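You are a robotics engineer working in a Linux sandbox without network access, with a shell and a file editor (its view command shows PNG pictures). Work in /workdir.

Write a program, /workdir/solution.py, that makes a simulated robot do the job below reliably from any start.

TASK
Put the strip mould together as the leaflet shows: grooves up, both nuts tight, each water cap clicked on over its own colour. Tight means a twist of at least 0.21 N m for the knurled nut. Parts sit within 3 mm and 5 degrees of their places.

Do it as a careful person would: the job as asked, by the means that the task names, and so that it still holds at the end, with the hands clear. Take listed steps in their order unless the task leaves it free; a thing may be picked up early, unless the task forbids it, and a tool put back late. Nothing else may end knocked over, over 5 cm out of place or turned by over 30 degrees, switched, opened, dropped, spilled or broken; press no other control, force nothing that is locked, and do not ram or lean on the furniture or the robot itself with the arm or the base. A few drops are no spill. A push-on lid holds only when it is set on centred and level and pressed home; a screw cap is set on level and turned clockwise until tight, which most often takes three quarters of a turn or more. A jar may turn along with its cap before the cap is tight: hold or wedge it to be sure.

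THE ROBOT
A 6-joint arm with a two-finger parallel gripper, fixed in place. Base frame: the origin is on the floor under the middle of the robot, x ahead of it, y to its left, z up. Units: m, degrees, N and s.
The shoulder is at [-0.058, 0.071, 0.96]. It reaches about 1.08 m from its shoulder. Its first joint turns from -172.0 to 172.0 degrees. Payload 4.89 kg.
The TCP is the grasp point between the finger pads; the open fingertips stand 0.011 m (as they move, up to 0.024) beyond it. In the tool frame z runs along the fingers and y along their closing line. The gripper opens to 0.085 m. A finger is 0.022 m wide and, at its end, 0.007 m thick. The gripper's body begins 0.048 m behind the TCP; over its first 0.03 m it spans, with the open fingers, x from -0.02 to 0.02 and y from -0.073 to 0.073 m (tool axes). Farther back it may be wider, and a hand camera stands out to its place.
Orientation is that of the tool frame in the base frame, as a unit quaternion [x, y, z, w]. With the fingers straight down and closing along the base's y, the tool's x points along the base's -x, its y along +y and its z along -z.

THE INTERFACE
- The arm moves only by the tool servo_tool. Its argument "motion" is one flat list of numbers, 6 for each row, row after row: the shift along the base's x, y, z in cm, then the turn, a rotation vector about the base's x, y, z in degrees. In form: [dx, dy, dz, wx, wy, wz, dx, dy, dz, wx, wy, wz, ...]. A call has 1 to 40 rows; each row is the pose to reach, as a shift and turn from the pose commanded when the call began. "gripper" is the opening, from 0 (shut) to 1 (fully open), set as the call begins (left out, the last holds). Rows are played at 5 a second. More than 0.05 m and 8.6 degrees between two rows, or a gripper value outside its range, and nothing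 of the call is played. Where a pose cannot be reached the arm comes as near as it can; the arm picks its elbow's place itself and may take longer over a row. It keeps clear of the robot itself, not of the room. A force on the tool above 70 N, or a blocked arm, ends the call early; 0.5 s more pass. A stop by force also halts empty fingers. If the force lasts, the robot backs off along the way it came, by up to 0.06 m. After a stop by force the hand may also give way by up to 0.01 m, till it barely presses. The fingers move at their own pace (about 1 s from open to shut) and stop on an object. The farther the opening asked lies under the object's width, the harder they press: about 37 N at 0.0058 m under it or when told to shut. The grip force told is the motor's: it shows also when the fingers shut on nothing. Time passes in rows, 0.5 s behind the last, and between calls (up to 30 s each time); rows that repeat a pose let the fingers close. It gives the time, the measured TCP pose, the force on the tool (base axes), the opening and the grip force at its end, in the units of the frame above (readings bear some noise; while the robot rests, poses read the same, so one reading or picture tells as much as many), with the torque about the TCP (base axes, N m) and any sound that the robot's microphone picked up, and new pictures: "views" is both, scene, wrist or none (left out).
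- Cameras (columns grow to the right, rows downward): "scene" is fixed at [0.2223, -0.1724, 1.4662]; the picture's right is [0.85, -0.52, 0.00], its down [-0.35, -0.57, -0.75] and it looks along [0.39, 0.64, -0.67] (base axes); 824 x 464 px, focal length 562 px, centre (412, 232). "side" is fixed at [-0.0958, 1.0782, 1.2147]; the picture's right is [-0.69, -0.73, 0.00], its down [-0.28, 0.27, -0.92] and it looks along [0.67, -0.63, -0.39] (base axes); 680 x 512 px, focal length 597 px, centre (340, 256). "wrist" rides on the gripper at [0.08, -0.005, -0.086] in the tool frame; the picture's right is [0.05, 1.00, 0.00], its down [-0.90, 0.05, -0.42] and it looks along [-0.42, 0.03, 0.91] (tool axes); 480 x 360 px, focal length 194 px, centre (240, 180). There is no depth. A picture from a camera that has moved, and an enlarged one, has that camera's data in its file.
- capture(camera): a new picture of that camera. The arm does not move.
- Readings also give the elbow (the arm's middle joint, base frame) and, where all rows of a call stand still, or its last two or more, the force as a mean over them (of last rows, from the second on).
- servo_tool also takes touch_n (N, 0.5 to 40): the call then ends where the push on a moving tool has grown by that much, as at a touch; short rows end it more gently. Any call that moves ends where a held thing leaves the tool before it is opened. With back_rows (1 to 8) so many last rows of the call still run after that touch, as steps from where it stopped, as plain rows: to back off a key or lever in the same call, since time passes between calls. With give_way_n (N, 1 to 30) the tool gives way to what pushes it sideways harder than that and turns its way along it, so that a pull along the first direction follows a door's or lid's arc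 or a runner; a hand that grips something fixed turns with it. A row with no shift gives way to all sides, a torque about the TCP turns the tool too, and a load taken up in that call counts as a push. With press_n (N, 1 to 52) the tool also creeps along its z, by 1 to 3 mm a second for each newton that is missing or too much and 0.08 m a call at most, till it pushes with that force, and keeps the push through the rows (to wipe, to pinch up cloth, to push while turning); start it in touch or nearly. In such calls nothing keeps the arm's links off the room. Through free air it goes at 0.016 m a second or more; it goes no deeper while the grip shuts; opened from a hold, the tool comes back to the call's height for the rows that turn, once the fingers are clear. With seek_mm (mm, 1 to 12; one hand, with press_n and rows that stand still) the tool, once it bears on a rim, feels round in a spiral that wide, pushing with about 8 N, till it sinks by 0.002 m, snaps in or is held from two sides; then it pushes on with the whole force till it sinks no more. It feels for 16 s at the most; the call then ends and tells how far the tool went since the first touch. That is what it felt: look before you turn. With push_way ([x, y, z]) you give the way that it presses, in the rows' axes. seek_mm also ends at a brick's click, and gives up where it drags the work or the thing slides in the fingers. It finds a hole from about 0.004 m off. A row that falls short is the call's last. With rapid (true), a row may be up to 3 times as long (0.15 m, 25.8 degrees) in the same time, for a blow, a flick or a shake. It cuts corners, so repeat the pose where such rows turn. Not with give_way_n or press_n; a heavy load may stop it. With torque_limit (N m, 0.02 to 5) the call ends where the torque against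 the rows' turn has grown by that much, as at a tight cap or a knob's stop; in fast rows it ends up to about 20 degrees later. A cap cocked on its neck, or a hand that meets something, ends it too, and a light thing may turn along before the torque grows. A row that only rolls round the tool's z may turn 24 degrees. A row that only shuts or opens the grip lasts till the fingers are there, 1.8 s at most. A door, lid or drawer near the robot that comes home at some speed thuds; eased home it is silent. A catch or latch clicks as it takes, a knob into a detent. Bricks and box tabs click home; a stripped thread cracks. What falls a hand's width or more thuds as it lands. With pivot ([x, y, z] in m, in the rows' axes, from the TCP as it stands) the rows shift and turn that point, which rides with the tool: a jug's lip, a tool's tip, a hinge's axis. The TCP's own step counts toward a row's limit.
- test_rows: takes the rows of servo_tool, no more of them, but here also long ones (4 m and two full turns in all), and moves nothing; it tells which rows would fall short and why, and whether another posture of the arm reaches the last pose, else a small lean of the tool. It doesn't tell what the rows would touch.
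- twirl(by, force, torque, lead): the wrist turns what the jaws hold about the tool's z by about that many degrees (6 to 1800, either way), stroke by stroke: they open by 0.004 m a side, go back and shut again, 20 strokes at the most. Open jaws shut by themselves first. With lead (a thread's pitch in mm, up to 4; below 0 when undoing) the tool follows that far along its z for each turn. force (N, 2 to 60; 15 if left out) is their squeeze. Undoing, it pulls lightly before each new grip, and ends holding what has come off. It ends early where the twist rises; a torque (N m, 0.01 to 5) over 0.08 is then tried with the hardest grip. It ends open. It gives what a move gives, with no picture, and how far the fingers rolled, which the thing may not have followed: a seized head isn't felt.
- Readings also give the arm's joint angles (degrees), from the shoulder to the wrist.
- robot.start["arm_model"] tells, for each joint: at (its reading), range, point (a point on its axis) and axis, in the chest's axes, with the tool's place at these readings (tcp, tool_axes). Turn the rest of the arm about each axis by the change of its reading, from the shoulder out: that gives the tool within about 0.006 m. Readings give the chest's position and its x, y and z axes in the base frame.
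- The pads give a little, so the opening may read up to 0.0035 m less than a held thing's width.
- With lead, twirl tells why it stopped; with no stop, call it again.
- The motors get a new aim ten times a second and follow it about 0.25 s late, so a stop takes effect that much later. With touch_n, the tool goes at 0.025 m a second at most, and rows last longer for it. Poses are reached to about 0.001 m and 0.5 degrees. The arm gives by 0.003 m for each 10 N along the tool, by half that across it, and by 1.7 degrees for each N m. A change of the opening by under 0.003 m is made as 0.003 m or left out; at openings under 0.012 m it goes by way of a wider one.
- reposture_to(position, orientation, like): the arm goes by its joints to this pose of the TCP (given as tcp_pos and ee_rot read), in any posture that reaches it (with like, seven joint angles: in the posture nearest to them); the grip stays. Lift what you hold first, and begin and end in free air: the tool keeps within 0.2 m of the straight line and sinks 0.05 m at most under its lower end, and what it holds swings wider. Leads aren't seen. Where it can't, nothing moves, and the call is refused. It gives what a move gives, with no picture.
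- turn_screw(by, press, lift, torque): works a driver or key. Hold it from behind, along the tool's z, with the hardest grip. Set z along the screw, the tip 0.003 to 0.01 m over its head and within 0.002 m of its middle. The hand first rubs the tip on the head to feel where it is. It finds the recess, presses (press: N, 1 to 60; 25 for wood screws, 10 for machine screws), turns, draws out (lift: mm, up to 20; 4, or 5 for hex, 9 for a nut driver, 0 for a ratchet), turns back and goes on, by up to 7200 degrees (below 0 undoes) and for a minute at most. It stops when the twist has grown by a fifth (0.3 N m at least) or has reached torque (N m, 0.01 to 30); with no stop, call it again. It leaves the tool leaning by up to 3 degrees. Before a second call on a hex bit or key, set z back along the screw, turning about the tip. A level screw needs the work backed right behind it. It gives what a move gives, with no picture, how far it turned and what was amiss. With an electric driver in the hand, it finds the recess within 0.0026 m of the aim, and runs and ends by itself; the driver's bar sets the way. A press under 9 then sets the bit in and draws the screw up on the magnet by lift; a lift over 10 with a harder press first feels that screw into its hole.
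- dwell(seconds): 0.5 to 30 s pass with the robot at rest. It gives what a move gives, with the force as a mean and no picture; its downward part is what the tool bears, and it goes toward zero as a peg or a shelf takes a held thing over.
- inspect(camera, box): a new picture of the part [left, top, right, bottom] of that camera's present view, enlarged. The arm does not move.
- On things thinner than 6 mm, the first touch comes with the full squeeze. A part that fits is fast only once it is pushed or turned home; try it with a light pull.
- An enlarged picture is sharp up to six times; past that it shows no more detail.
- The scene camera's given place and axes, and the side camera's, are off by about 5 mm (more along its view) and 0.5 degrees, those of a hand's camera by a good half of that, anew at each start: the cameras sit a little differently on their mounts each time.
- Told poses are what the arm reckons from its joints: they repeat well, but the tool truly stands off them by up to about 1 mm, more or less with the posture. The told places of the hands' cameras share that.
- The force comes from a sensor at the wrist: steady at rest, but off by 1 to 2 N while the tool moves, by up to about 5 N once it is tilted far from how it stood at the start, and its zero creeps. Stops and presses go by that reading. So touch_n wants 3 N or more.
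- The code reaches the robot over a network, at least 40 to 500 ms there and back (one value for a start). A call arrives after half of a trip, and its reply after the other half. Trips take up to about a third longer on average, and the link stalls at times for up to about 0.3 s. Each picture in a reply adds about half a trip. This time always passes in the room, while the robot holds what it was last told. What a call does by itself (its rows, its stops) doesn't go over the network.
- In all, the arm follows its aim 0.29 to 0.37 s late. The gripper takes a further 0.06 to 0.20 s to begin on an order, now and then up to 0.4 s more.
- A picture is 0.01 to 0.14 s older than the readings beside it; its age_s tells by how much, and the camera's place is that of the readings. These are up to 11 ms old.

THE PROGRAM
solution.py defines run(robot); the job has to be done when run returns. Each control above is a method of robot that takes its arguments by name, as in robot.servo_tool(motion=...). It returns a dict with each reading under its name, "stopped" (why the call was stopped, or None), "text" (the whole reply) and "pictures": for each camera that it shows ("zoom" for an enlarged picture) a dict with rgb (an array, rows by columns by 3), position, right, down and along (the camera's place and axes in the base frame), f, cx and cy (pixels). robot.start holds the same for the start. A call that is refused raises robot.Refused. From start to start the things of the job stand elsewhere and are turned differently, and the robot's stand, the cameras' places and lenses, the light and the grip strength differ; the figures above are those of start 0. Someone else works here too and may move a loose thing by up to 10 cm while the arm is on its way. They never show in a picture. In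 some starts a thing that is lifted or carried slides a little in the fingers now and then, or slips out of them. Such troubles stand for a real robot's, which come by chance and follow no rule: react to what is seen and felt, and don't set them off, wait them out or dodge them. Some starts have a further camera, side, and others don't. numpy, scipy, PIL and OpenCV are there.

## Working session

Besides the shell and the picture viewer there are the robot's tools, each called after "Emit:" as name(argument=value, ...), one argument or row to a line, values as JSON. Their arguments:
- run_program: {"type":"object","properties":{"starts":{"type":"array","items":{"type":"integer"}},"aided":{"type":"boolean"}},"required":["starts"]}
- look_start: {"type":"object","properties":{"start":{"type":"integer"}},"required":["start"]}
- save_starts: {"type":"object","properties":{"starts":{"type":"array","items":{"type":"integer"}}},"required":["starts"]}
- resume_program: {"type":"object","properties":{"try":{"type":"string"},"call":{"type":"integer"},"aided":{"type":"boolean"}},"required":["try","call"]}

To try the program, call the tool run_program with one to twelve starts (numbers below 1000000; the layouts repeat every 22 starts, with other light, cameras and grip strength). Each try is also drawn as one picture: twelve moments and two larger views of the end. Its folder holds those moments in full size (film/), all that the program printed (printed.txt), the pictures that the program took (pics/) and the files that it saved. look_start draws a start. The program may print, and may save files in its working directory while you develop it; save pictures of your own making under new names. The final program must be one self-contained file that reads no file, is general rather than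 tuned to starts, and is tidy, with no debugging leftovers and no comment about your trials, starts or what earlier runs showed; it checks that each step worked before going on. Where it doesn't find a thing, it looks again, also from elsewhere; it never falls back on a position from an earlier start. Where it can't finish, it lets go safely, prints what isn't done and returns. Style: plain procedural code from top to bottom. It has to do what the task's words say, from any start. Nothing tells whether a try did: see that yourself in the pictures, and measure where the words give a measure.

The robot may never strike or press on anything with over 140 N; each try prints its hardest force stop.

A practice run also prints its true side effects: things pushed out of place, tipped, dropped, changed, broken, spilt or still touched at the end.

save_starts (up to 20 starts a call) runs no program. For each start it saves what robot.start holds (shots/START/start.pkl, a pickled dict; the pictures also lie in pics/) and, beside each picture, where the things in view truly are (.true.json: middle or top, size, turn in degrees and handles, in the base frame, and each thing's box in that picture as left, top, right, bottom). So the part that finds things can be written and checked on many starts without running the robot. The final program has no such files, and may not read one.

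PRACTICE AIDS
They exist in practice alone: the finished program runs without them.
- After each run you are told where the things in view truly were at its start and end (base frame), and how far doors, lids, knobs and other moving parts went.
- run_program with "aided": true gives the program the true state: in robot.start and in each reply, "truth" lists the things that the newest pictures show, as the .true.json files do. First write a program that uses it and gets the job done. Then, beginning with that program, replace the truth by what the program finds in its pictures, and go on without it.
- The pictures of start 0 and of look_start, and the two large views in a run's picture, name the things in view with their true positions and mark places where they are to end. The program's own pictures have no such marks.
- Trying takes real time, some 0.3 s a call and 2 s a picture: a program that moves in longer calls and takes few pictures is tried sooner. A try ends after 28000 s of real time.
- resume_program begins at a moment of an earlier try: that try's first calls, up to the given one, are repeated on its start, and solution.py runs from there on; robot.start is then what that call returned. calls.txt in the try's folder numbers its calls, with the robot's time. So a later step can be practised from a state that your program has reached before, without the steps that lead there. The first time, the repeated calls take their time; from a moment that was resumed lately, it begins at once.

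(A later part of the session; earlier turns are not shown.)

View /tmp/a.png

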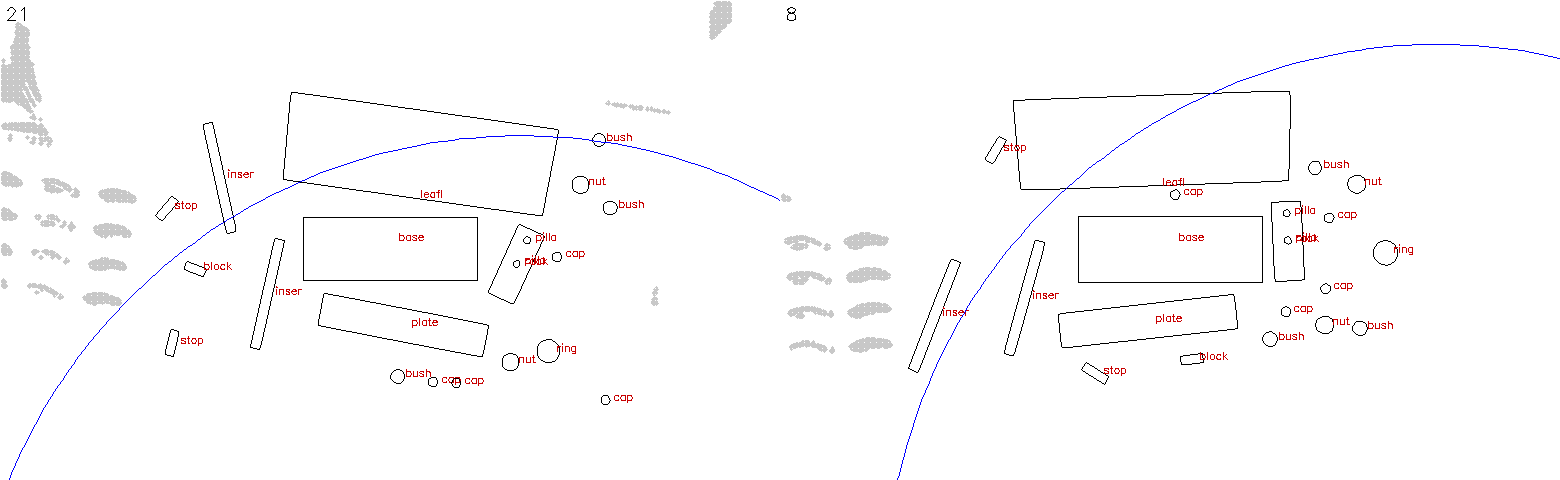

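```bash
cd /workdir && cat build.sh && wc -l src/* && cat src/10_head.py src/20_shapes.py src/30_arm.py
```

```text
#!/bin/sh
# build.sh [extra dev file]
cd /workdir && (cat src/[1-9]0*.py; echo; echo; cat dev/devhooks.py $1) > solution.py && python3 -m py_compile solution.py
   78 src/10_head.py
  134 src/20_shapes.py
  157 src/30_arm.py
  241 src/40_vision.py
  149 src/50_base.py
  217 src/60_survey.py
   70 src/70_ways.py
  200 src/80_grip.py
  188 src/90_job.py
 1434 total
"""Put the strip mould together.

Lengths are in mm, angles in degrees, forces in N. A pose is a 4 x 4 matrix in the
robot's base frame. Things are located by fitting their edges to the wrist camera's
pictures; every part is looked at before it is gripped, in the hand, and once it is in.
"""
from itertools import combinations, permutations, product
from types import SimpleNamespace

import cv2
import numpy as np
from numpy.linalg import inv, norm
from scipy import ndimage
from scipy.optimize import least_squares
from scipy.spatial import Delaunay, cKDTree
from scipy.spatial.transform import Rotation

S = SimpleNamespace()  # what is known of the robot and the bench


class Trouble(Exception):
    """A step did not work out."""


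# ---------------------------------------------------------------- poses

def pose(x=0.0, y=0.0, z=0.0, yaw=0.0, pitch=0.0, roll=0.0):
    T = np.eye(4)
    T[:3, :3] = Rotation.from_euler("ZYX", [yaw, pitch, roll], degrees=True).as_matrix()
    T[:3, 3] = x, y, z
    return T


def twist(v):
    """The pose for a shift and a rotation vector."""
    T = np.eye(4)
    T[:3, :3] = Rotation.from_rotvec(v[3:6], degrees=True).as_matrix()
    T[:3, 3] = v[:3]
    return T


def change(A, B):
    """Shift and rotation vector, in the outer frame's axes, that lead from pose A to B."""
    turn = Rotation.from_matrix(B[:3, :3] @ A[:3, :3].T).as_rotvec(degrees=True)
    return np.r_[B[:3, 3] - A[:3, 3], turn]


def changed(A, v):
    T = twist(v)
    T[:3, :3] = T[:3, :3] @ A[:3, :3]
    T[:3, 3] += A[:3, 3]
    return T


def raised(T, dz):
    return pose(z=dz) @ T


def apply(T, points):
    return np.asarray(points, float) @ T[:3, :3].T + T[:3, 3]


def unit(v):
    return v / (norm(v, axis=-1, keepdims=True) + 1e-12)


def heading(v):
    return np.degrees(np.arctan2(v[1], v[0]))


def angle_between(a, b):
    return np.degrees(np.arccos(np.clip(unit(np.array(a, float)) @ unit(np.array(b, float)), -1, 1)))


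def wrapped(angle):
    return (angle + 180) % 360 - 180


# ---------------------------------------------------------------- the kit
# A shape is a list of stacks. A stack's levels are (z, radius) or (z, half x, half y).
# The sizes are nominal; the kit's scale is measured at the start.

def solid(*levels, at=(0, 0)):
    return np.array(at, float), np.array(levels, float), True


def hollow(*levels, at=(0, 0)):
    return np.array(at, float), np.array(levels, float), False


NIPPLES = [(x, -55.9) for x in (-110, -55, 55, 110)]
SHAPES = {
    "base": [solid((0, 152, 55), (8, 152, 55), at=(0, -15)),
             solid((8, 146, 36), (19, 146, 36)),
             hollow((8, 19.35, 7.4), (19, 19.35, 7.4))]
    + [hollow((8, 97.35, 8.4), (19, 97.35, 8.4), at=(0, y)) for y in (-19, 19)]
    + [hollow((8, 7.35, 22.4), (19, 7.35, 22.4), at=(x, 0)) for x in (-109, 109)]
    + [hollow((8, 6.3), (19, 6.3), at=(x, 0)) for x in (-130, 130)]
    + [solid((20, 3.7), (56, 3.8), (57, 3), at=(x, 0)) for x in (-62, 62)]
    + [solid((8, 9.4), (18, 9.4), (18, 4.4), (27.6, 4.4), (30, 3), at=at) for at in NIPPLES],
    "runner block": [solid((0.7, 18, 7), (21.4, 18, 7), (22, 17.4, 6.4)), hollow((20, 2, 7), (22, 2, 7))],
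    "cavity insert": [solid((0.5, 97, 8), (21.6, 97, 8), (22, 96.6, 7.6)),
                      hollow((19.6, 92.5, 3.7), (22, 92.5, 3.7))],
    "end stop": [solid((0, 21, 6), (1, 22, 7), (21, 22, 7), (22, 21, 6))],
    "guide pillar": [solid((0, 4.8), (1.4, 6), (55.6, 6), (57, 4.8))],
    "top plate": [solid((0.7, 146, 28), (11.2, 146, 28), (12, 145.2, 27.2))]
    + [hollow((0.7, r), (11.3, r), (12, r + 0.7), at=(x, 0))
       for x, r in ((-130, 9.45), (-62, 4.6), (0, 6.35), (62, 4.6), (130, 9.45))],
    "guide bush": [solid((0.8, 8.9), (11, 8.9), (11, 12), (19.6, 12)),
                   hollow((0.8, 6.3), (19.6, 6.3))],
    "sprue bush": [solid((1, 6), (11, 6), (11, 11), (20.3, 11), (22, 9.5)),
                   hollow((17.8, 1.5), (22, 4.2))],
    "locating ring": [solid((0, 20), (8.4, 20)), hollow((0, 11.35), (8.4, 11.35))],
    "knurled nut": [solid((0, 9), (5, 9), (5, 14.7), (14.5, 14.7)),
                    hollow((0, 4.35), (14.5, 4.35))],
    "red cap": [solid((0, 8), (16.5, 8), (18, 6.5)), hollow((0, 4.8), (13, 4.8))],
    "rack": [solid((0, 65, 24), (18, 65, 24))]
    + [hollow((4, 7), (18, 7), at=(x, 0)) for x in (-45, 0, 45)],
}
SHAPES["blue cap"] = SHAPES["red cap"]


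def outside(kind, points):
    """Roughly how far points (in the thing's frame) lie outside it; below zero inside."""
    points = points / S.scale
    gap = np.full(points.shape[:-1], np.inf)
    for at, levels, is_solid in SHAPES[kind]:
        x, y, z = points[..., 0] - at[0], points[..., 1] - at[1], points[..., 2]
        half = [np.interp(z, levels[:, 0], size) for size in levels.T[1:]]
        if len(half) == 1:
            d = np.hypot(x, y) - half[0]
        else:
            d = np.maximum(abs(x) - half[0], abs(y) - half[1])
        d = np.maximum(d, np.maximum(levels[0, 0] - z, z - levels[-1, 0]))
        gap = np.minimum(gap, d) if is_solid else np.maximum(gap, -d)
    return gap * S.scale


def edges(kind, step, eye=None):
    """Points and directions along a thing's edges, and along its outline seen from eye."""
    def count(length):  # the short edges of a long thing are sampled more densely
        return int(max(length, np.sqrt(length * SHAPES[kind][0][1][0, 1] * 1.5)) / step)

    points, ways = [], []
    for at, levels, is_solid in SHAPES[kind]:
        lines, tall = [], np.flatnonzero(np.diff(levels[:, 0]) > 3)
        if levels.shape[1] == 2:
            for z, r in levels:
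                a = np.linspace(0, 2 * np.pi, max(6, count(2 * np.pi * r)), endpoint=False)
                points.append(np.c_[at[0] + r * np.cos(a), at[1] + r * np.sin(a), 0 * a + z])
                ways.append(np.c_[-np.sin(a), np.cos(a), 0 * a])
            if is_solid and eye is not None:
                z, r = levels.T
                to_eye = eye[:2] / S.scale - at
                spread = np.arccos(np.minimum(1, r / (norm(to_eye) + 1e-9)))
                for a in np.radians(heading(to_eye)) + np.array([spread, -spread]):
                    q = np.c_[at[0] + r * np.cos(a), at[1] + r * np.sin(a), z]
                    lines += [(q[i], q[i + 1]) for i in tall]
        else:
            q = np.array([[[at[0] + i * a, at[1] + j * b, z]
                           for i, j in ((1, 1), (-1, 1), (-1, -1), (1, -1))] for z, a, b in levels])
            lines += [(ring[k], ring[k - 1]) for ring in q for k in range(4)]
            lines += [(q[i, k], q[i + 1, k]) for i in tall for k in range(4)]
        for a, b in lines:
            n = count(norm(b - a))
            points.append(a + (b - a) * ((np.arange(n) + 0.5) / max(n, 1))[:, None])
            ways.append(np.tile(unit(b - a), (n, 1)))
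    return np.vstack(points) * S.scale, np.vstack(ways)


def corners(kind):
    """The corners of the box round a thing, in its own frame."""
    points = edges(kind, 2)[0]
    return np.array(list(product(*zip(points.min(0), points.max(0)))))


def middle(kind):
    return corners(kind).mean(0)


def extent(kind):
    return np.ptp(corners(kind), axis=0)


def is_long(kind):
    return extent(kind).max() > 100


def is_round(kind, T=np.eye(4)):
    """Whether the thing, lying so, looks the same from all sides."""
    return SHAPES[kind][0][1].shape[1] == 2 and abs(T[2, 2]) > 0.99


def resting(kind, T):
    """The thing turned as in T, standing on the plane z = 0 with its middle over the origin."""
    turn = pose(*-T[:3, 3]) @ T
    foot = 0 if T[2, 2] > 0.99 else apply(turn, edges(kind, 2)[0])[:, 2].min()
    return pose(*-apply(turn, middle(kind))[:2], -foot) @ turn


def scenery(without=None):
    return [(thing.kind, thing.pose) for thing in S.things if thing is not without]


def add_thing(kind, T):
    S.things.append(SimpleNamespace(kind=kind, pose=T, fitted=kind == "base"))


def things(kind):
    return [thing for thing in S.things if thing.kind == kind]


# ---------------------------------------------------------------- the arm

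def read_arm(start):
    """Link lengths of the arm, from its model."""
    model = start["arm_model"]
    point = (np.array(model["point"]) + start["chest position"]) * 1000
    axis = np.array(model["axis"])
    tcp = (np.array(model["tcp"]) + start["chest position"]) * 1000
    S.shoulder = np.r_[point[0, :2], point[1, 2]]
    S.upper_arm = norm(np.cross(point[3] - point[1], axis[1]))
    S.forearm = norm(np.cross(point[4] - point[3], axis[1]))
    S.wrist_side = (point[5] - point[0]) @ axis[1]
    S.wrist_ahead = abs((point[6] - point[5]) @ axis[5])
    S.tool_length = abs((tcp - point[5]) @ axis[6])


def wrist(position, way):
    """For a tool at position pointing along way: the wrist's centre, its side and forward axes."""
    centre = position - S.tool_length * way
    out = (centre - S.shoulder)[:2]
    turn = np.arctan2(out[1], out[0]) - np.arcsin(min(1, S.wrist_side / norm(out)))
    side = np.array([-np.sin(turn), np.cos(turn), 0])
    return centre, side, unit(np.cross(way, side))


def roll_of(T):
    """The last joint's angle; zero with the camera on the robot's side."""
    ahead = wrist(T[:3, 3], T[:3, 2])[2]
    return np.degrees(np.arctan2(ahead @ T[:3, 1], -ahead @ T[:3, 0]))


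def tool_pose(position, way, roll):
    T = np.eye(4)
    back = -wrist(position, way)[2]
    T[:3] = np.c_[back, np.cross(way, back), way, position]
    return T @ pose(yaw=roll)


def hand_down(position, yaw, lean=0.0):
    """Fingers down, the camera behind them as seen along yaw, the tips leaning ahead."""
    return pose(*position, yaw=yaw, pitch=180 - lean)


def forearm_end(T):
    centre, side, ahead = wrist(T[:3, 3], T[:3, 2])
    return centre - S.wrist_ahead * ahead - S.wrist_side * side


def slack(T):
    """How much of the arm's length is to spare at this pose; below zero it is out of reach."""
    if abs(roll_of(T)) > 172:
        return -100.0
    span = norm(forearm_end(T) - S.shoulder)
    return min(S.upper_arm + S.forearm - 3 - span, span - 170)


def tip_length(width):
    """How far the fingertips stand beyond the TCP; the fingers swing on 57.5 mm links."""
    return np.sqrt(57.5 ** 2 - (width / 2 - 5.5) ** 2) - 33.3


def hand_balls(width):
    """The gripper and its camera as balls (x, y, z, radius) in the tool frame."""
    y, tip = width / 2, tip_length(width)
    finger = [(x, y + 3.7, tip - back, 3.7)
              for x in (-7.6, -2.5, 2.5, 7.6) for back in np.linspace(3.7, 36, 8)]
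    finger += [(x, y + 7, tip - back, 6) for x in (-3, 3) for back in (24, 33)]
    finger += [(x, side, z, 11) for x in (-8, 8) for side, z in (
        (y + 12, tip - 48), (y + 21, tip - 55), (y / 2 + 38, tip - 72), (y / 4 + 46, -70),
        (y / 4 + 46, -88), (y / 2 + 12, -48), (y / 4 + 14, -64), (34, -88))]
    finger = np.array(finger)
    body = [(x, y, -60, 12) for x in (-8, 8) for y in (-12, 0, 12)]
    body += [(0, 0, -98, 38), (0, 0, -135, 42), (0, 0, -170, 42), (0, 0, -205, 42),
             (-42, 0, -118, 27), (*apply(S.mount, [0, 0, -17]), 25), (52, 0, -120, 14)]
    return np.vstack([finger, finger * [1, -1, 1, 1], body])


def robot_balls(T, width):
    """The hand, wrist and forearm as balls in the base frame."""
    hand = hand_balls(width)
    centre, side, ahead = wrist(T[:3, 3], T[:3, 2])
    end = forearm_end(T)
    span = min(norm(end - S.shoulder), S.upper_arm + S.forearm)
    along = (span ** 2 + S.upper_arm ** 2 - S.forearm ** 2) / (2 * span)
    out = unit(end - S.shoulder)
    elbow = (S.shoulder + along * out
             + np.sqrt(max(0, S.upper_arm ** 2 - along ** 2)) * np.cross(out, side))
    chain = [centre, centre - (S.wrist_ahead + 15) * ahead, end - 20 * side, elbow]
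    links = np.vstack([np.linspace(a, b, 6) for a, b in zip(chain, chain[1:])])
    return np.vstack([np.c_[apply(T, hand[:, :3]), hand[:, 3]],
                      np.c_[links, np.full(len(links), 46)]])


def note(reply):
    """Take over the readings of a reply."""
    S.reply = reply
    S.hand = pose(*np.array(reply["tcp_pos"]) * 1000)
    S.hand[:3, :3] = Rotation.from_quat(reply["ee_rot"]).as_matrix()
    S.width = reply["width"] * 1000
    S.force = np.array(reply.get("mean force", reply["wrist_force"]))
    S.clicked |= any(row.startswith("heard") and ("snap" in row or "click" in row)
                     for row in reply["text"].splitlines())


def play(poses, width=None, **options):
    """Move through the poses, one a row. True if the arm got through them all.

    Rows count from the commanded pose, which the robot does not tell; S.aim keeps track of it.
    """
    if width is not None:
        options["gripper"] = float(np.clip(width / 85, 0, 1))
    for first in range(0, len(poses), 40):
        batch = poses[first:first + 40]
        rows = np.array([change(S.aim, T) for T in batch])
        note(S.robot.servo_tool(motion=(rows / [10, 10, 10, 1, 1, 1]).ravel().tolist(), **options))
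        dev_move(batch, options)  #dev
        if "on the row's line" in S.reply["text"] and "touch_n" in options:
            way = rows[-1, :3]
            S.aim = changed(S.aim, rows[-1] * (change(S.aim, S.hand)[:3] @ way) / (way @ way + 1e-9))
            return False
        if S.reply["stopped"] or "out of reach" in S.reply["text"]:
            S.aim, S.steady = S.hand.copy(), 0
            return False
        S.aim = batch[-1].copy()
        if norm(S.force) < 8 and "touch_n" not in options:
            off = change(S.aim, S.hand)
            S.steady = 1 if norm(off[:3]) > 3 or norm(off[3:]) > 2 else min(S.steady + 1, 20)
            S.aim = changed(S.aim, off / S.steady)
    return True


def line(A, B, step):
    """Poses from A to B in rows of at most step."""
    v = change(A, B)
    n = int(max(1, np.ceil(norm(v[:3]) / step), np.ceil(norm(v[3:]) / 7)))
    return [changed(A, v * (i + 1) / n) for i in range(n)]


def slide(goal, step=25, rest=0, **options):
    """Go straight to goal and stay for so many rows."""
    return play(line(S.aim, goal, step) + [goal] * rest, **options)


def swing(A, B):
    """Rows from A to B that keep the last joint within its range."""
    rolls = roll_of(A), roll_of(B)
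    n = max(1, int(norm(change(A, B)[:3]) / 40))
    while True:
        poses = [tool_pose((1 - t) * A[:3, 3] + t * B[:3, 3], unit((1 - t) * A[:3, 2] + t * B[:3, 2]),
                           (1 - t) * rolls[0] + t * rolls[1]) for t in np.arange(1, n + 1) / n]
        steps = np.array([change(a, b) for a, b in zip([A] + poses, poses)])
        excess = max(norm(steps[:, :3], axis=1).max() / 40, norm(steps[:, 3:], axis=1).max() / 8)
        if excess <= 1:
            return poses
        n = int(n * excess) + 1
```

```bash
cd /workdir && cat src/40_vision.py src/50_base.py
```

```text
# ---------------------------------------------------------------- pictures

def as_view(picture, on_hand):
    camera = pose(*np.array(picture["position"]) * 1000)
    axes = np.c_[picture["right"], picture["down"], picture["along"]]
    camera[:3, :3] = Rotation.from_matrix(axes).as_matrix()
    return SimpleNamespace(rgb=picture["rgb"], told=camera, f=picture["f"],
                           centre=np.array([picture["cx"], picture["cy"]]) - 0.5,
                           hand=S.hand if on_hand else None, width=S.width)


def camera_of(view):
    return view.told if view.hand is None else view.told @ S.camera_error


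def project(view, points):
    q = apply(inv(camera_of(view)), points)
    return view.centre + view.f * q[..., :2] / np.maximum(q[..., 2:], 1e-3)


def rays(view, pixels):
    flat = (np.asarray(pixels, float) - view.centre) / view.f
    return np.concatenate([flat, np.ones_like(flat[..., :1])], -1) @ camera_of(view)[:3, :3].T


def pixels_per_mm(view, point):
    return view.f / max(apply(inv(camera_of(view)), point)[2], 30)


def in_picture(view, pixels, margin=3):
    return ((pixels > margin) & (pixels < np.array(view.rgb.shape[1::-1]) - 1 - margin)).all(-1)


def sample(image, pixels):
    """Interpolated values of an image at an array of pixels."""
    flat = pixels.reshape(-1, 2).astype(np.float32)
    padded = np.resize(flat, (-(-len(flat) // 1000), 1000, 2))
    values = cv2.remap(image, padded, None, cv2.INTER_LINEAR, borderMode=cv2.BORDER_REPLICATE)
    return values.reshape(-1, *image.shape[2:])[:len(flat)].reshape(*pixels.shape[:-1], *image.shape[2:])


def joined(tiles, axis):
    """Pictures set side by side, their exposures matched along the seams."""
    whole = tiles[0].astype(np.float32)
    for tile in tiles[1:]:
        gain = np.median((whole.take([-2, -1], axis).sum((axis, 2)) + 6)
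                         / (tile.take([0, 1], axis).sum((axis, 2)) + 6))
        whole = np.concatenate([whole, tile * np.float32(gain)], axis)
    return whole


def mosaic(camera, zoom, low, high):
    """One enlarged picture, put together from as many tiles as cover the box low..high."""
    size = np.array(S.robot.start["pictures"][camera]["rgb"].shape[1::-1])
    tile = (size / zoom).astype(int)
    low, high = np.clip(low, 0, size), np.clip(high, 0, size)
    count = np.clip(np.ceil((high - low) / tile), 1, int(zoom)).astype(int)
    origin = np.clip((low + high - count * tile) // 2, 0, size - count * tile).astype(int)
    tiles = [[S.robot.inspect(camera=camera, box=np.r_[origin + tile * (i, j),
                                                       origin + tile * (i + 1, j + 1)].tolist())
              ["pictures"]["zoom"] for i in range(count[0])] for j in range(count[1])]
    view = as_view(tiles[0][0], camera == "wrist")
    rows = [joined([tile["rgb"] for tile in row], 1) for row in tiles]
    view.rgb = joined(rows, 0).round().clip(0, 255).astype(np.uint8)
    dev_view(view)  #dev
    return view


def look(points, tiles=1):
    """The sharpest wrist picture of these points that takes no more than so many tiles."""
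    S.lens.told = S.hand @ S.mount
    size = np.array(S.lens.rgb.shape[1::-1])
    pixels = np.clip(project(S.lens, points), 0, size)
    low, high = pixels.min(0) - 3, pixels.max(0) + 3
    for zoom in (6, 5, 4, 3, 2, 1.5, 1):
        count = np.ceil(np.minimum(high - low, size) * zoom / size)
        if count.prod() <= tiles and count.max() <= zoom:
            return mosaic("wrist", zoom, low, high)


def hidden(view, points):
    """Which points the gripper or the leaflet hides."""
    eye = camera_of(view)[:3, 3]
    covered = np.zeros(len(points), bool)
    if view.hand is not None:
        balls = hand_balls(view.width)[:-2]
        centres = apply(view.hand, balls[:, :3]) - eye
        along = unit(points - eye) @ centres.T
        nearest = np.clip(along, 0, norm(points - eye, axis=1)[:, None])
        covered |= ((centres ** 2).sum(1) - 2 * along * nearest + nearest ** 2 < (balls[:, 3] + 1) ** 2).any(1)
    for leaflet in things("leaflet"):
        a, b = apply(inv(leaflet.pose), eye), apply(inv(leaflet.pose), points)
        crossing = a + (b - a) * a[1] / (a[1] - b[:, 1:2] + 1e-9)
        covered |= (a[1] * b[:, 1] < 0) & (outside("leaflet", crossing) < 5)
    return covered


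def visible_edges(kind, T, view, others=(), step=1.0):
    """The thing's edge points and directions (own frame) that show in the view."""
    eye = camera_of(view)[:3, 3]
    points, ways = edges(kind, step, apply(inv(T), eye))
    world = apply(T, points)
    keep = in_picture(view, project(view, world)) & (outside(kind, points) < 0.1)
    keep &= ~hidden(view, world)
    for other, place in [(kind, T), *others]:
        if keep.any() and norm(place[:3, 3] - world[keep], axis=1).min() < 260:
            sight = (world[keep, None] + unit(eye - world[keep])[:, None]
                     * np.geomspace(0.4, 90, 30)[:, None])
            keep[keep] = outside(other, apply(inv(place), sight)).min(1) > -0.08
    return points[keep], ways[keep]


def edge_normals(view, points, ways):
    pixels = project(view, points)
    tangents = unit(project(view, points + 0.1 * ways) - pixels)
    return pixels, tangents[..., ::-1] * [1, -1]


def edges_across(view, pixels, normals, reach):
    """Where the picture has edges along each normal (in pixels), and how clear they are."""
    across = np.arange(-reach - 2, reach + 3)
    grid = (pixels[:, None, None] + normals[:, None, None] * across[:, None, None]
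            + (normals[:, ::-1] * [1, -1])[:, None, None] * np.arange(-2, 3)[:, None])
    profile = ndimage.gaussian_filter1d(sample(view.rgb, grid).mean(2), 0.6, axis=1)
    slope = norm(profile[:, 2:] - profile[:, :-2], axis=2)
    before, here, after = slope[:, :-2], slope[:, 1:-1], slope[:, 2:]
    peak = (here > before) & (here >= after)
    peak &= here > 0.3 * ndimage.maximum_filter1d(here, 7, axis=1)
    offset = across[2:-2] + peak * 0.5 * (before - after) / np.minimum(before - 2 * here + after, -1e-6)
    return offset, peak * here ** 2 / (here ** 2 + 8 ** 2)


def fit(kind, T, views, freedom, others=(), blur=2.0, axes=np.eye(3)):
    """Refine a thing's pose so that its edges lie on those in the views.

    freedom: how far it may shift along and turn about the given axes (0 holds it).
    Returns the pose and the share of its edges that are borne out.
    """
    freedom = np.array(freedom, float)
    free = np.flatnonzero(freedom)
    pivot = pose(*apply(T, middle(kind)))
    pivot[:3, :3] = axes
    local = inv(pivot) @ T
    step = np.clip(extent(kind).max() / 150, 0.7, 2.0)
    x, score, seen = np.zeros(6), 0.0, []
    blurs = [b for b in (4, 2, 1, 0.5, 0.25) if b <= blur] + [0.15]
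    for round_, spread in enumerate(blurs):
        T = pivot @ twist(x) @ local
        if round_ in (0, len(blurs) - 2):
            seen = [(view, *visible_edges(kind, T, view, others, step)) for view in views]
            seen = [entry for entry in seen if len(entry[1]) >= 12]
        if not seen:
            return T, 0.0
        terms = []
        for view, points, ways in seen:
            world = apply(T, points)
            sigma = max(0.7, spread * pixels_per_mm(view, world.mean(0)))
            pixels, normals = edge_normals(view, world, ways @ T[:3, :3].T)
            moves = [project(view, apply(pivot @ twist(x + 0.01 * np.eye(6)[i]) @ local, points))
                     for i in free]
            slopes = ((np.array(moves) - pixels) * normals).sum(2).T / 0.01
            terms.append((*edges_across(view, pixels, normals, int(2.5 * sigma) + 3), slopes, sigma))
        dx = np.zeros(len(free))
        for _ in range(8):
            A = np.diag(1 / freedom[free] ** 2)
            b = -A @ (x[free] + dx)
            support = []
            for offset, clearness, slopes, sigma in terms:
                miss = offset - (slopes @ dx)[:, None]
                pull = clearness * np.exp(-0.5 * (miss / sigma) ** 2)
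                total = pull.sum(1)
                weight = total / (total + 0.3) / sigma ** 2
                A += slopes.T @ (slopes * weight[:, None])
                b += slopes.T @ (weight * (pull * miss).sum(1) / (total + 1e-9))
                support.append(pull.max(1))
            dx += np.linalg.solve(A, b)
        x[free] += dx
        score = np.concatenate(support).mean()
    return pivot @ twist(x) @ local, score


def edge_field(view, low, high, shrink):
    """Edge directions (as doubled angles, length up to 1) in a box of the picture."""
    crop = view.rgb[low[1]:high[1], low[0]:high[0]].astype(np.float32)
    crop = 100 * np.log(cv2.GaussianBlur(crop, (0, 0), max(0.8, 0.25 * shrink)) + 20)
    gx, gy = cv2.Sobel(crop, -1, 1, 0) / 4, cv2.Sobel(crop, -1, 0, 1) / 4
    xx, xy, yy = (gx * gx).sum(2), (gx * gy).sum(2), (gy * gy).sum(2)
    field = np.dstack([xx - yy, 2 * xy]) / (xx + yy + 6 ** 2)[..., None]
    return cv2.GaussianBlur(field, (0, 0), max(0.5, 0.5 * shrink))


def search(kind, guesses, views, reach, step, others=(), plane=np.eye(3)[:2]):
    """The best match among the guesses, each shifted in a plane by up to reach, and its score."""
    ticks = np.arange(-round(reach / step), round(reach / step) + 1) * step
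    shifts = np.array(list(product(ticks, ticks))) @ plane
    spacing = np.clip(extent(kind).max() / 40, 2, 8)
    sums, counts = np.zeros((len(guesses), len(shifts))), np.full((len(guesses), 1), 10.0)
    for view in views:
        around = np.vstack([apply(T, corners(kind)) for T in guesses])
        around = project(view, around[:, None] + shifts[[0, len(ticks) - 1, -len(ticks), -1]])
        size = view.rgb.shape[1::-1]
        low = np.clip(around.min((0, 1)) - 8, 0, size).astype(int)
        high = np.clip(around.max((0, 1)) + 8, 0, size).astype(int)
        if (high - low).min() < 8:
            continue
        field = edge_field(view, low, high, step * pixels_per_mm(view, guesses[0][:3, 3]))
        field[[0, -1]] = field[:, [0, -1]] = 0
        for i, T in enumerate(guesses):
            points, ways = visible_edges(kind, T, view, others, spacing)
            if len(points):
                world = apply(T, points)
                nx, ny = edge_normals(view, world, ways @ T[:3, :3].T)[1].T
                found = sample(field, project(view, world + shifts[:, None]) - low)
                sums[i] += (found * np.c_[nx * nx - ny * ny, 2 * nx * ny]).sum((1, 2))
                counts[i] += len(points)
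    i, j = np.unravel_index(np.argmax(sums / counts), sums.shape)
    return pose(*shifts[j]) @ guesses[i], (sums / counts)[i, j]


def hues(rgb, grey):
    """Log ratios of red to green and of green to blue; grey is the picture's neutral tint."""
    r, g, b = np.moveaxis(np.log((rgb + 8.0) / grey), -1, 0)
    return r - g, g - b


def colour_masks(rgb, grey):
    """Which pixels have which of the kit's colours."""
    warm, yellow = hues(rgb, grey)
    return {"red": (warm > 0.4) & (yellow < 0.45 * warm),
            "blue": (warm + yellow < -0.45) & (yellow < -0.2),
            "copper": (warm > 0.28) & (yellow > 0.45 * warm) & (yellow < 2.2 * warm),
            "brass": (yellow > 0.35) & (yellow > 1.7 * warm),
            "wood": (warm > 0.1) & (yellow > 0.2),
            "plain": (abs(warm) < 0.28) & (abs(yellow) < 0.35)}


def tint(view):
    grey = np.median(view.rgb[:view.rgb.shape[0] * 2 // 3:4, ::4].reshape(-1, 3), axis=0) + 8.0
    return np.sqrt(grey / grey.mean())


# ---------------------------------------------------------------- finding the mould

def spot_base(view):
    """The mould's pose in one picture, guessed from its red collars and proved by its edges."""
    warm, yellow = hues(cv2.GaussianBlur(view.rgb, (0, 0), 0.8), tint(view))
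    red = ((warm > 0.3) & (yellow < 0.6 * warm)).astype(np.uint8)
    red = cv2.morphologyEx(red, cv2.MORPH_CLOSE, np.ones((3, 3)))
    boxes = cv2.connectedComponentsWithStats(red)[2][1:]
    boxes = sorted((box for box in boxes if box[4] >= 12), key=lambda box: -box[4])[:30]
    eye = camera_of(view)[:3, 3]
    blue = [(x, y, 8) for x in (-140, -83, -33, 33, 83, 140) for y in (-63, -52)]
    blue += [(x, y, 16) for x in (-85, -35, 35, 85) for y in (-19, 19)]
    grey = [(x, y, 20) for x in (-138, -124, 124, 138) for y in (-22, 22)]
    grey += [(-38, 0, 20), (38, 0, 20), (-12, -54, 8), (12, -54, 8)]
    blueness = -(warm + yellow).astype(np.float32)
    guesses = []
    for one, two in permutations(boxes, 2):
        a, b = rays(view, [box[:2] + box[2:4] / 2 - 0.5 for box in (one, two)])
        if max(a[2], b[2]) > -0.1:
            continue
        a, b = a / -a[2], b / -b[2]
        for (x1, y), (x2, _) in combinations(NIPPLES, 2):
            collar = eye + a * S.scale * (x2 - x1) / (norm(b - a) + 1e-9)
            if 12 < max(one[2:4]) / pixels_per_mm(view, collar) < 34:
                T = pose(*collar, yaw=heading(b - a)) @ pose(*-S.scale * np.array([x1, y, 15]))
                on_blue, on_grey = (sample(blueness, project(view, apply(T, S.scale * np.array(p))))
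                                    for p in (blue, grey))
                guesses.append((np.clip(on_blue[:, None] - on_grey, -0.3, 0.3).mean(), T))
    best, best_score = None, 0.42
    for contrast, T in sorted(guesses, key=lambda guess: -guess[0])[:3]:
        if contrast > 0.19:
            T, score = fit("base", T, [view], [30, 30, 30, 0, 0, 5], blur=4)
            dev('spot', contrast, score, T[:3, 3].round())  #dev
            if score > best_score:
                best, best_score = T, score
    return best


def within_reach(T, spare=10):
    """The pose, drawn toward the robot until the arm reaches it with so much to spare."""
    inward = np.r_[unit((S.shoulder - T[:3, 3])[:2]), 0]
    for _ in range(60):
        if slack(T) > spare:
            break
        near = norm(forearm_end(T) - S.shoulder) < 400
        T = pose(*inward * (-10 if near else 10)) @ T
    return T


def find_base():
    """Sight the mould from two places; where the sight lines meet tells its size."""
    size = S.robot.start["pictures"]["scene"]["rgb"].shape[1::-1]
    height = S.hand[2, 3] + 60
    view = mosaic("scene", 2, (0, 0), size)
    first = spot_base(view)
    for bearing in (20, -20, 55, -55):
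        if first is None:
            T = hand_down(apply(pose(*S.shoulder[:2], height, yaw=bearing), [430, 0, 0]), bearing, 10)
            slide(raised(S.aim, height - S.aim[2, 3]))
            play(swing(S.aim, T) + [T])
            view = mosaic("wrist", 2, (0, 0), S.lens.rgb.shape[1::-1])
            first = spot_base(view)
    if first is None:
        raise Trouble("the mould is not to be seen")
    first_eye = camera_of(view)[:3, 3]
    for aside in (0, 150, -150):
        T = first @ hand_down([aside, -110, max(270, S.aim[2, 3] - first[2, 3])], 90)
        T = within_reach(T)
        slide(raised(S.aim, T[2, 3] - S.aim[2, 3]), width=85)
        play(swing(S.aim, T) + [T])
        view = mosaic("wrist", 2, (0, 0), S.lens.rgb.shape[1::-1])
        second, eye = spot_base(view), camera_of(view)[:3, 3]
        if second is not None and norm(eye - first_eye) > 100:
            apart = (second[:3, 3] - eye) - (first[:3, 3] - first_eye)
            S.scale = (first_eye - eye) @ apart / (apart @ apart)
            S.base = pose(*eye + S.scale * (second[:3, 3] - eye), yaw=heading(second[:, 0]))
            dev('base', S.scale, S.base[:3, 3], heading(S.base[:, 0]))  #dev
            return
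    raise Trouble("the mould is not to be seen from the hand")


def adjust(sightings, touched=None):
    """The mould's pose and size and the camera's seat that explain all the sightings."""
    marks = np.array([(x, y, z) for x in (-130, -45, 45, 130) for y, z in ((-56, 18), (25, 19))])

    def take(x):
        S.base, S.scale, S.camera_error = pose(*x[:3], yaw=x[3]), x[4], twist(x[5:])

    def misses(x):
        take(x)
        terms = [x[5:] / [30, 30, 30, 4, 4, 4]]
        for view, in_camera in sightings:
            seen = apply(in_camera, marks)
            pixels = view.centre + view.f * seen[:, :2] / seen[:, 2:]
            miss = project(view, apply(S.base, marks * S.scale)) - pixels
            terms.append((miss * seen[:, 2:] / view.f)[in_picture(view, pixels)].ravel())
        if touched is not None:
            terms.append([10 * (x[2] + 20 * S.scale - touched)])
        return np.concatenate(terms)

    start = np.r_[S.base[:3, 3], heading(S.base[:, 0]), S.scale, change(np.eye(4), S.camera_error)]
    result = least_squares(misses, start, loss="soft_l1", f_scale=0.3, x_scale="jac")
    take(result.x)
    dev('adjust', result.x.round(3), 'rms', np.sqrt((result.fun[6:] ** 2).mean()).round(3))  #dev


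def calibrate():
    """Look at the mould from several sides and touch it, to learn how the camera sits."""
    sightings = []
    for x, y, z, yaw in ((0, -40, 200, 90), (0, -45, 110, 90), (0, -55, 125, 35),
                         (0, -55, 125, 145), (-70, -60, 130, 100), (70, -60, 130, 80)):
        T = within_reach(S.base @ hand_down([x, y, z], yaw))
        play(swing(S.aim, T) + [T] * 2)
        view = look(apply(S.base, corners("base")), tiles=4)
        guess = search("base", [S.base], [view], 10, 1.5)[0]
        T, score = fit("base", guess, [view], [10, 10, 20, 1, 1, 2], blur=4)
        dev('calib', round(score, 2), change(S.base, T).round(2))  #dev
        if score > 0.4:
            in_camera = inv(camera_of(view)) @ T
            in_camera[:3, 3] /= S.scale
            sightings.append((view, in_camera))
        if len(sightings) >= 2:
            adjust(sightings)
    if len(sightings) < 4:
        raise Trouble("the mould is not seen clearly enough")
    on_land = S.base @ hand_down(np.array([38, 0, 20]) * S.scale + [0, 0, tip_length(0)], 90)
    slide(raised(on_land, 70), width=0, rest=3)
    slide(raised(on_land, 14))
    if slide(raised(on_land, -14), step=2, touch_n=4):
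        raise Trouble("the mould is not felt where it is seen")
    slide(raised(S.aim, -1.2), rest=2)
    adjust(sightings, S.hand[2, 3] - tip_length(0))
    S.table, S.bench = S.base[2, 3], S.base @ pose(-40)
    add_thing("base", S.base)
    slide(raised(on_land, 70))


def begin(robot):
    S.__dict__.clear()
    S.robot, S.things, S.skins, S.held = robot, [], {}, None
    S.clicked, S.steady, S.surveys, S.ground = False, 1, 0, []
    note(robot.start)
    read_arm(robot.start)
    S.aim = S.hand.copy()
    S.scale, S.camera_error = 1.0, np.eye(4)
    S.lens = as_view(robot.start["pictures"]["wrist"], True)
    S.mount = inv(S.hand) @ S.lens.told
```

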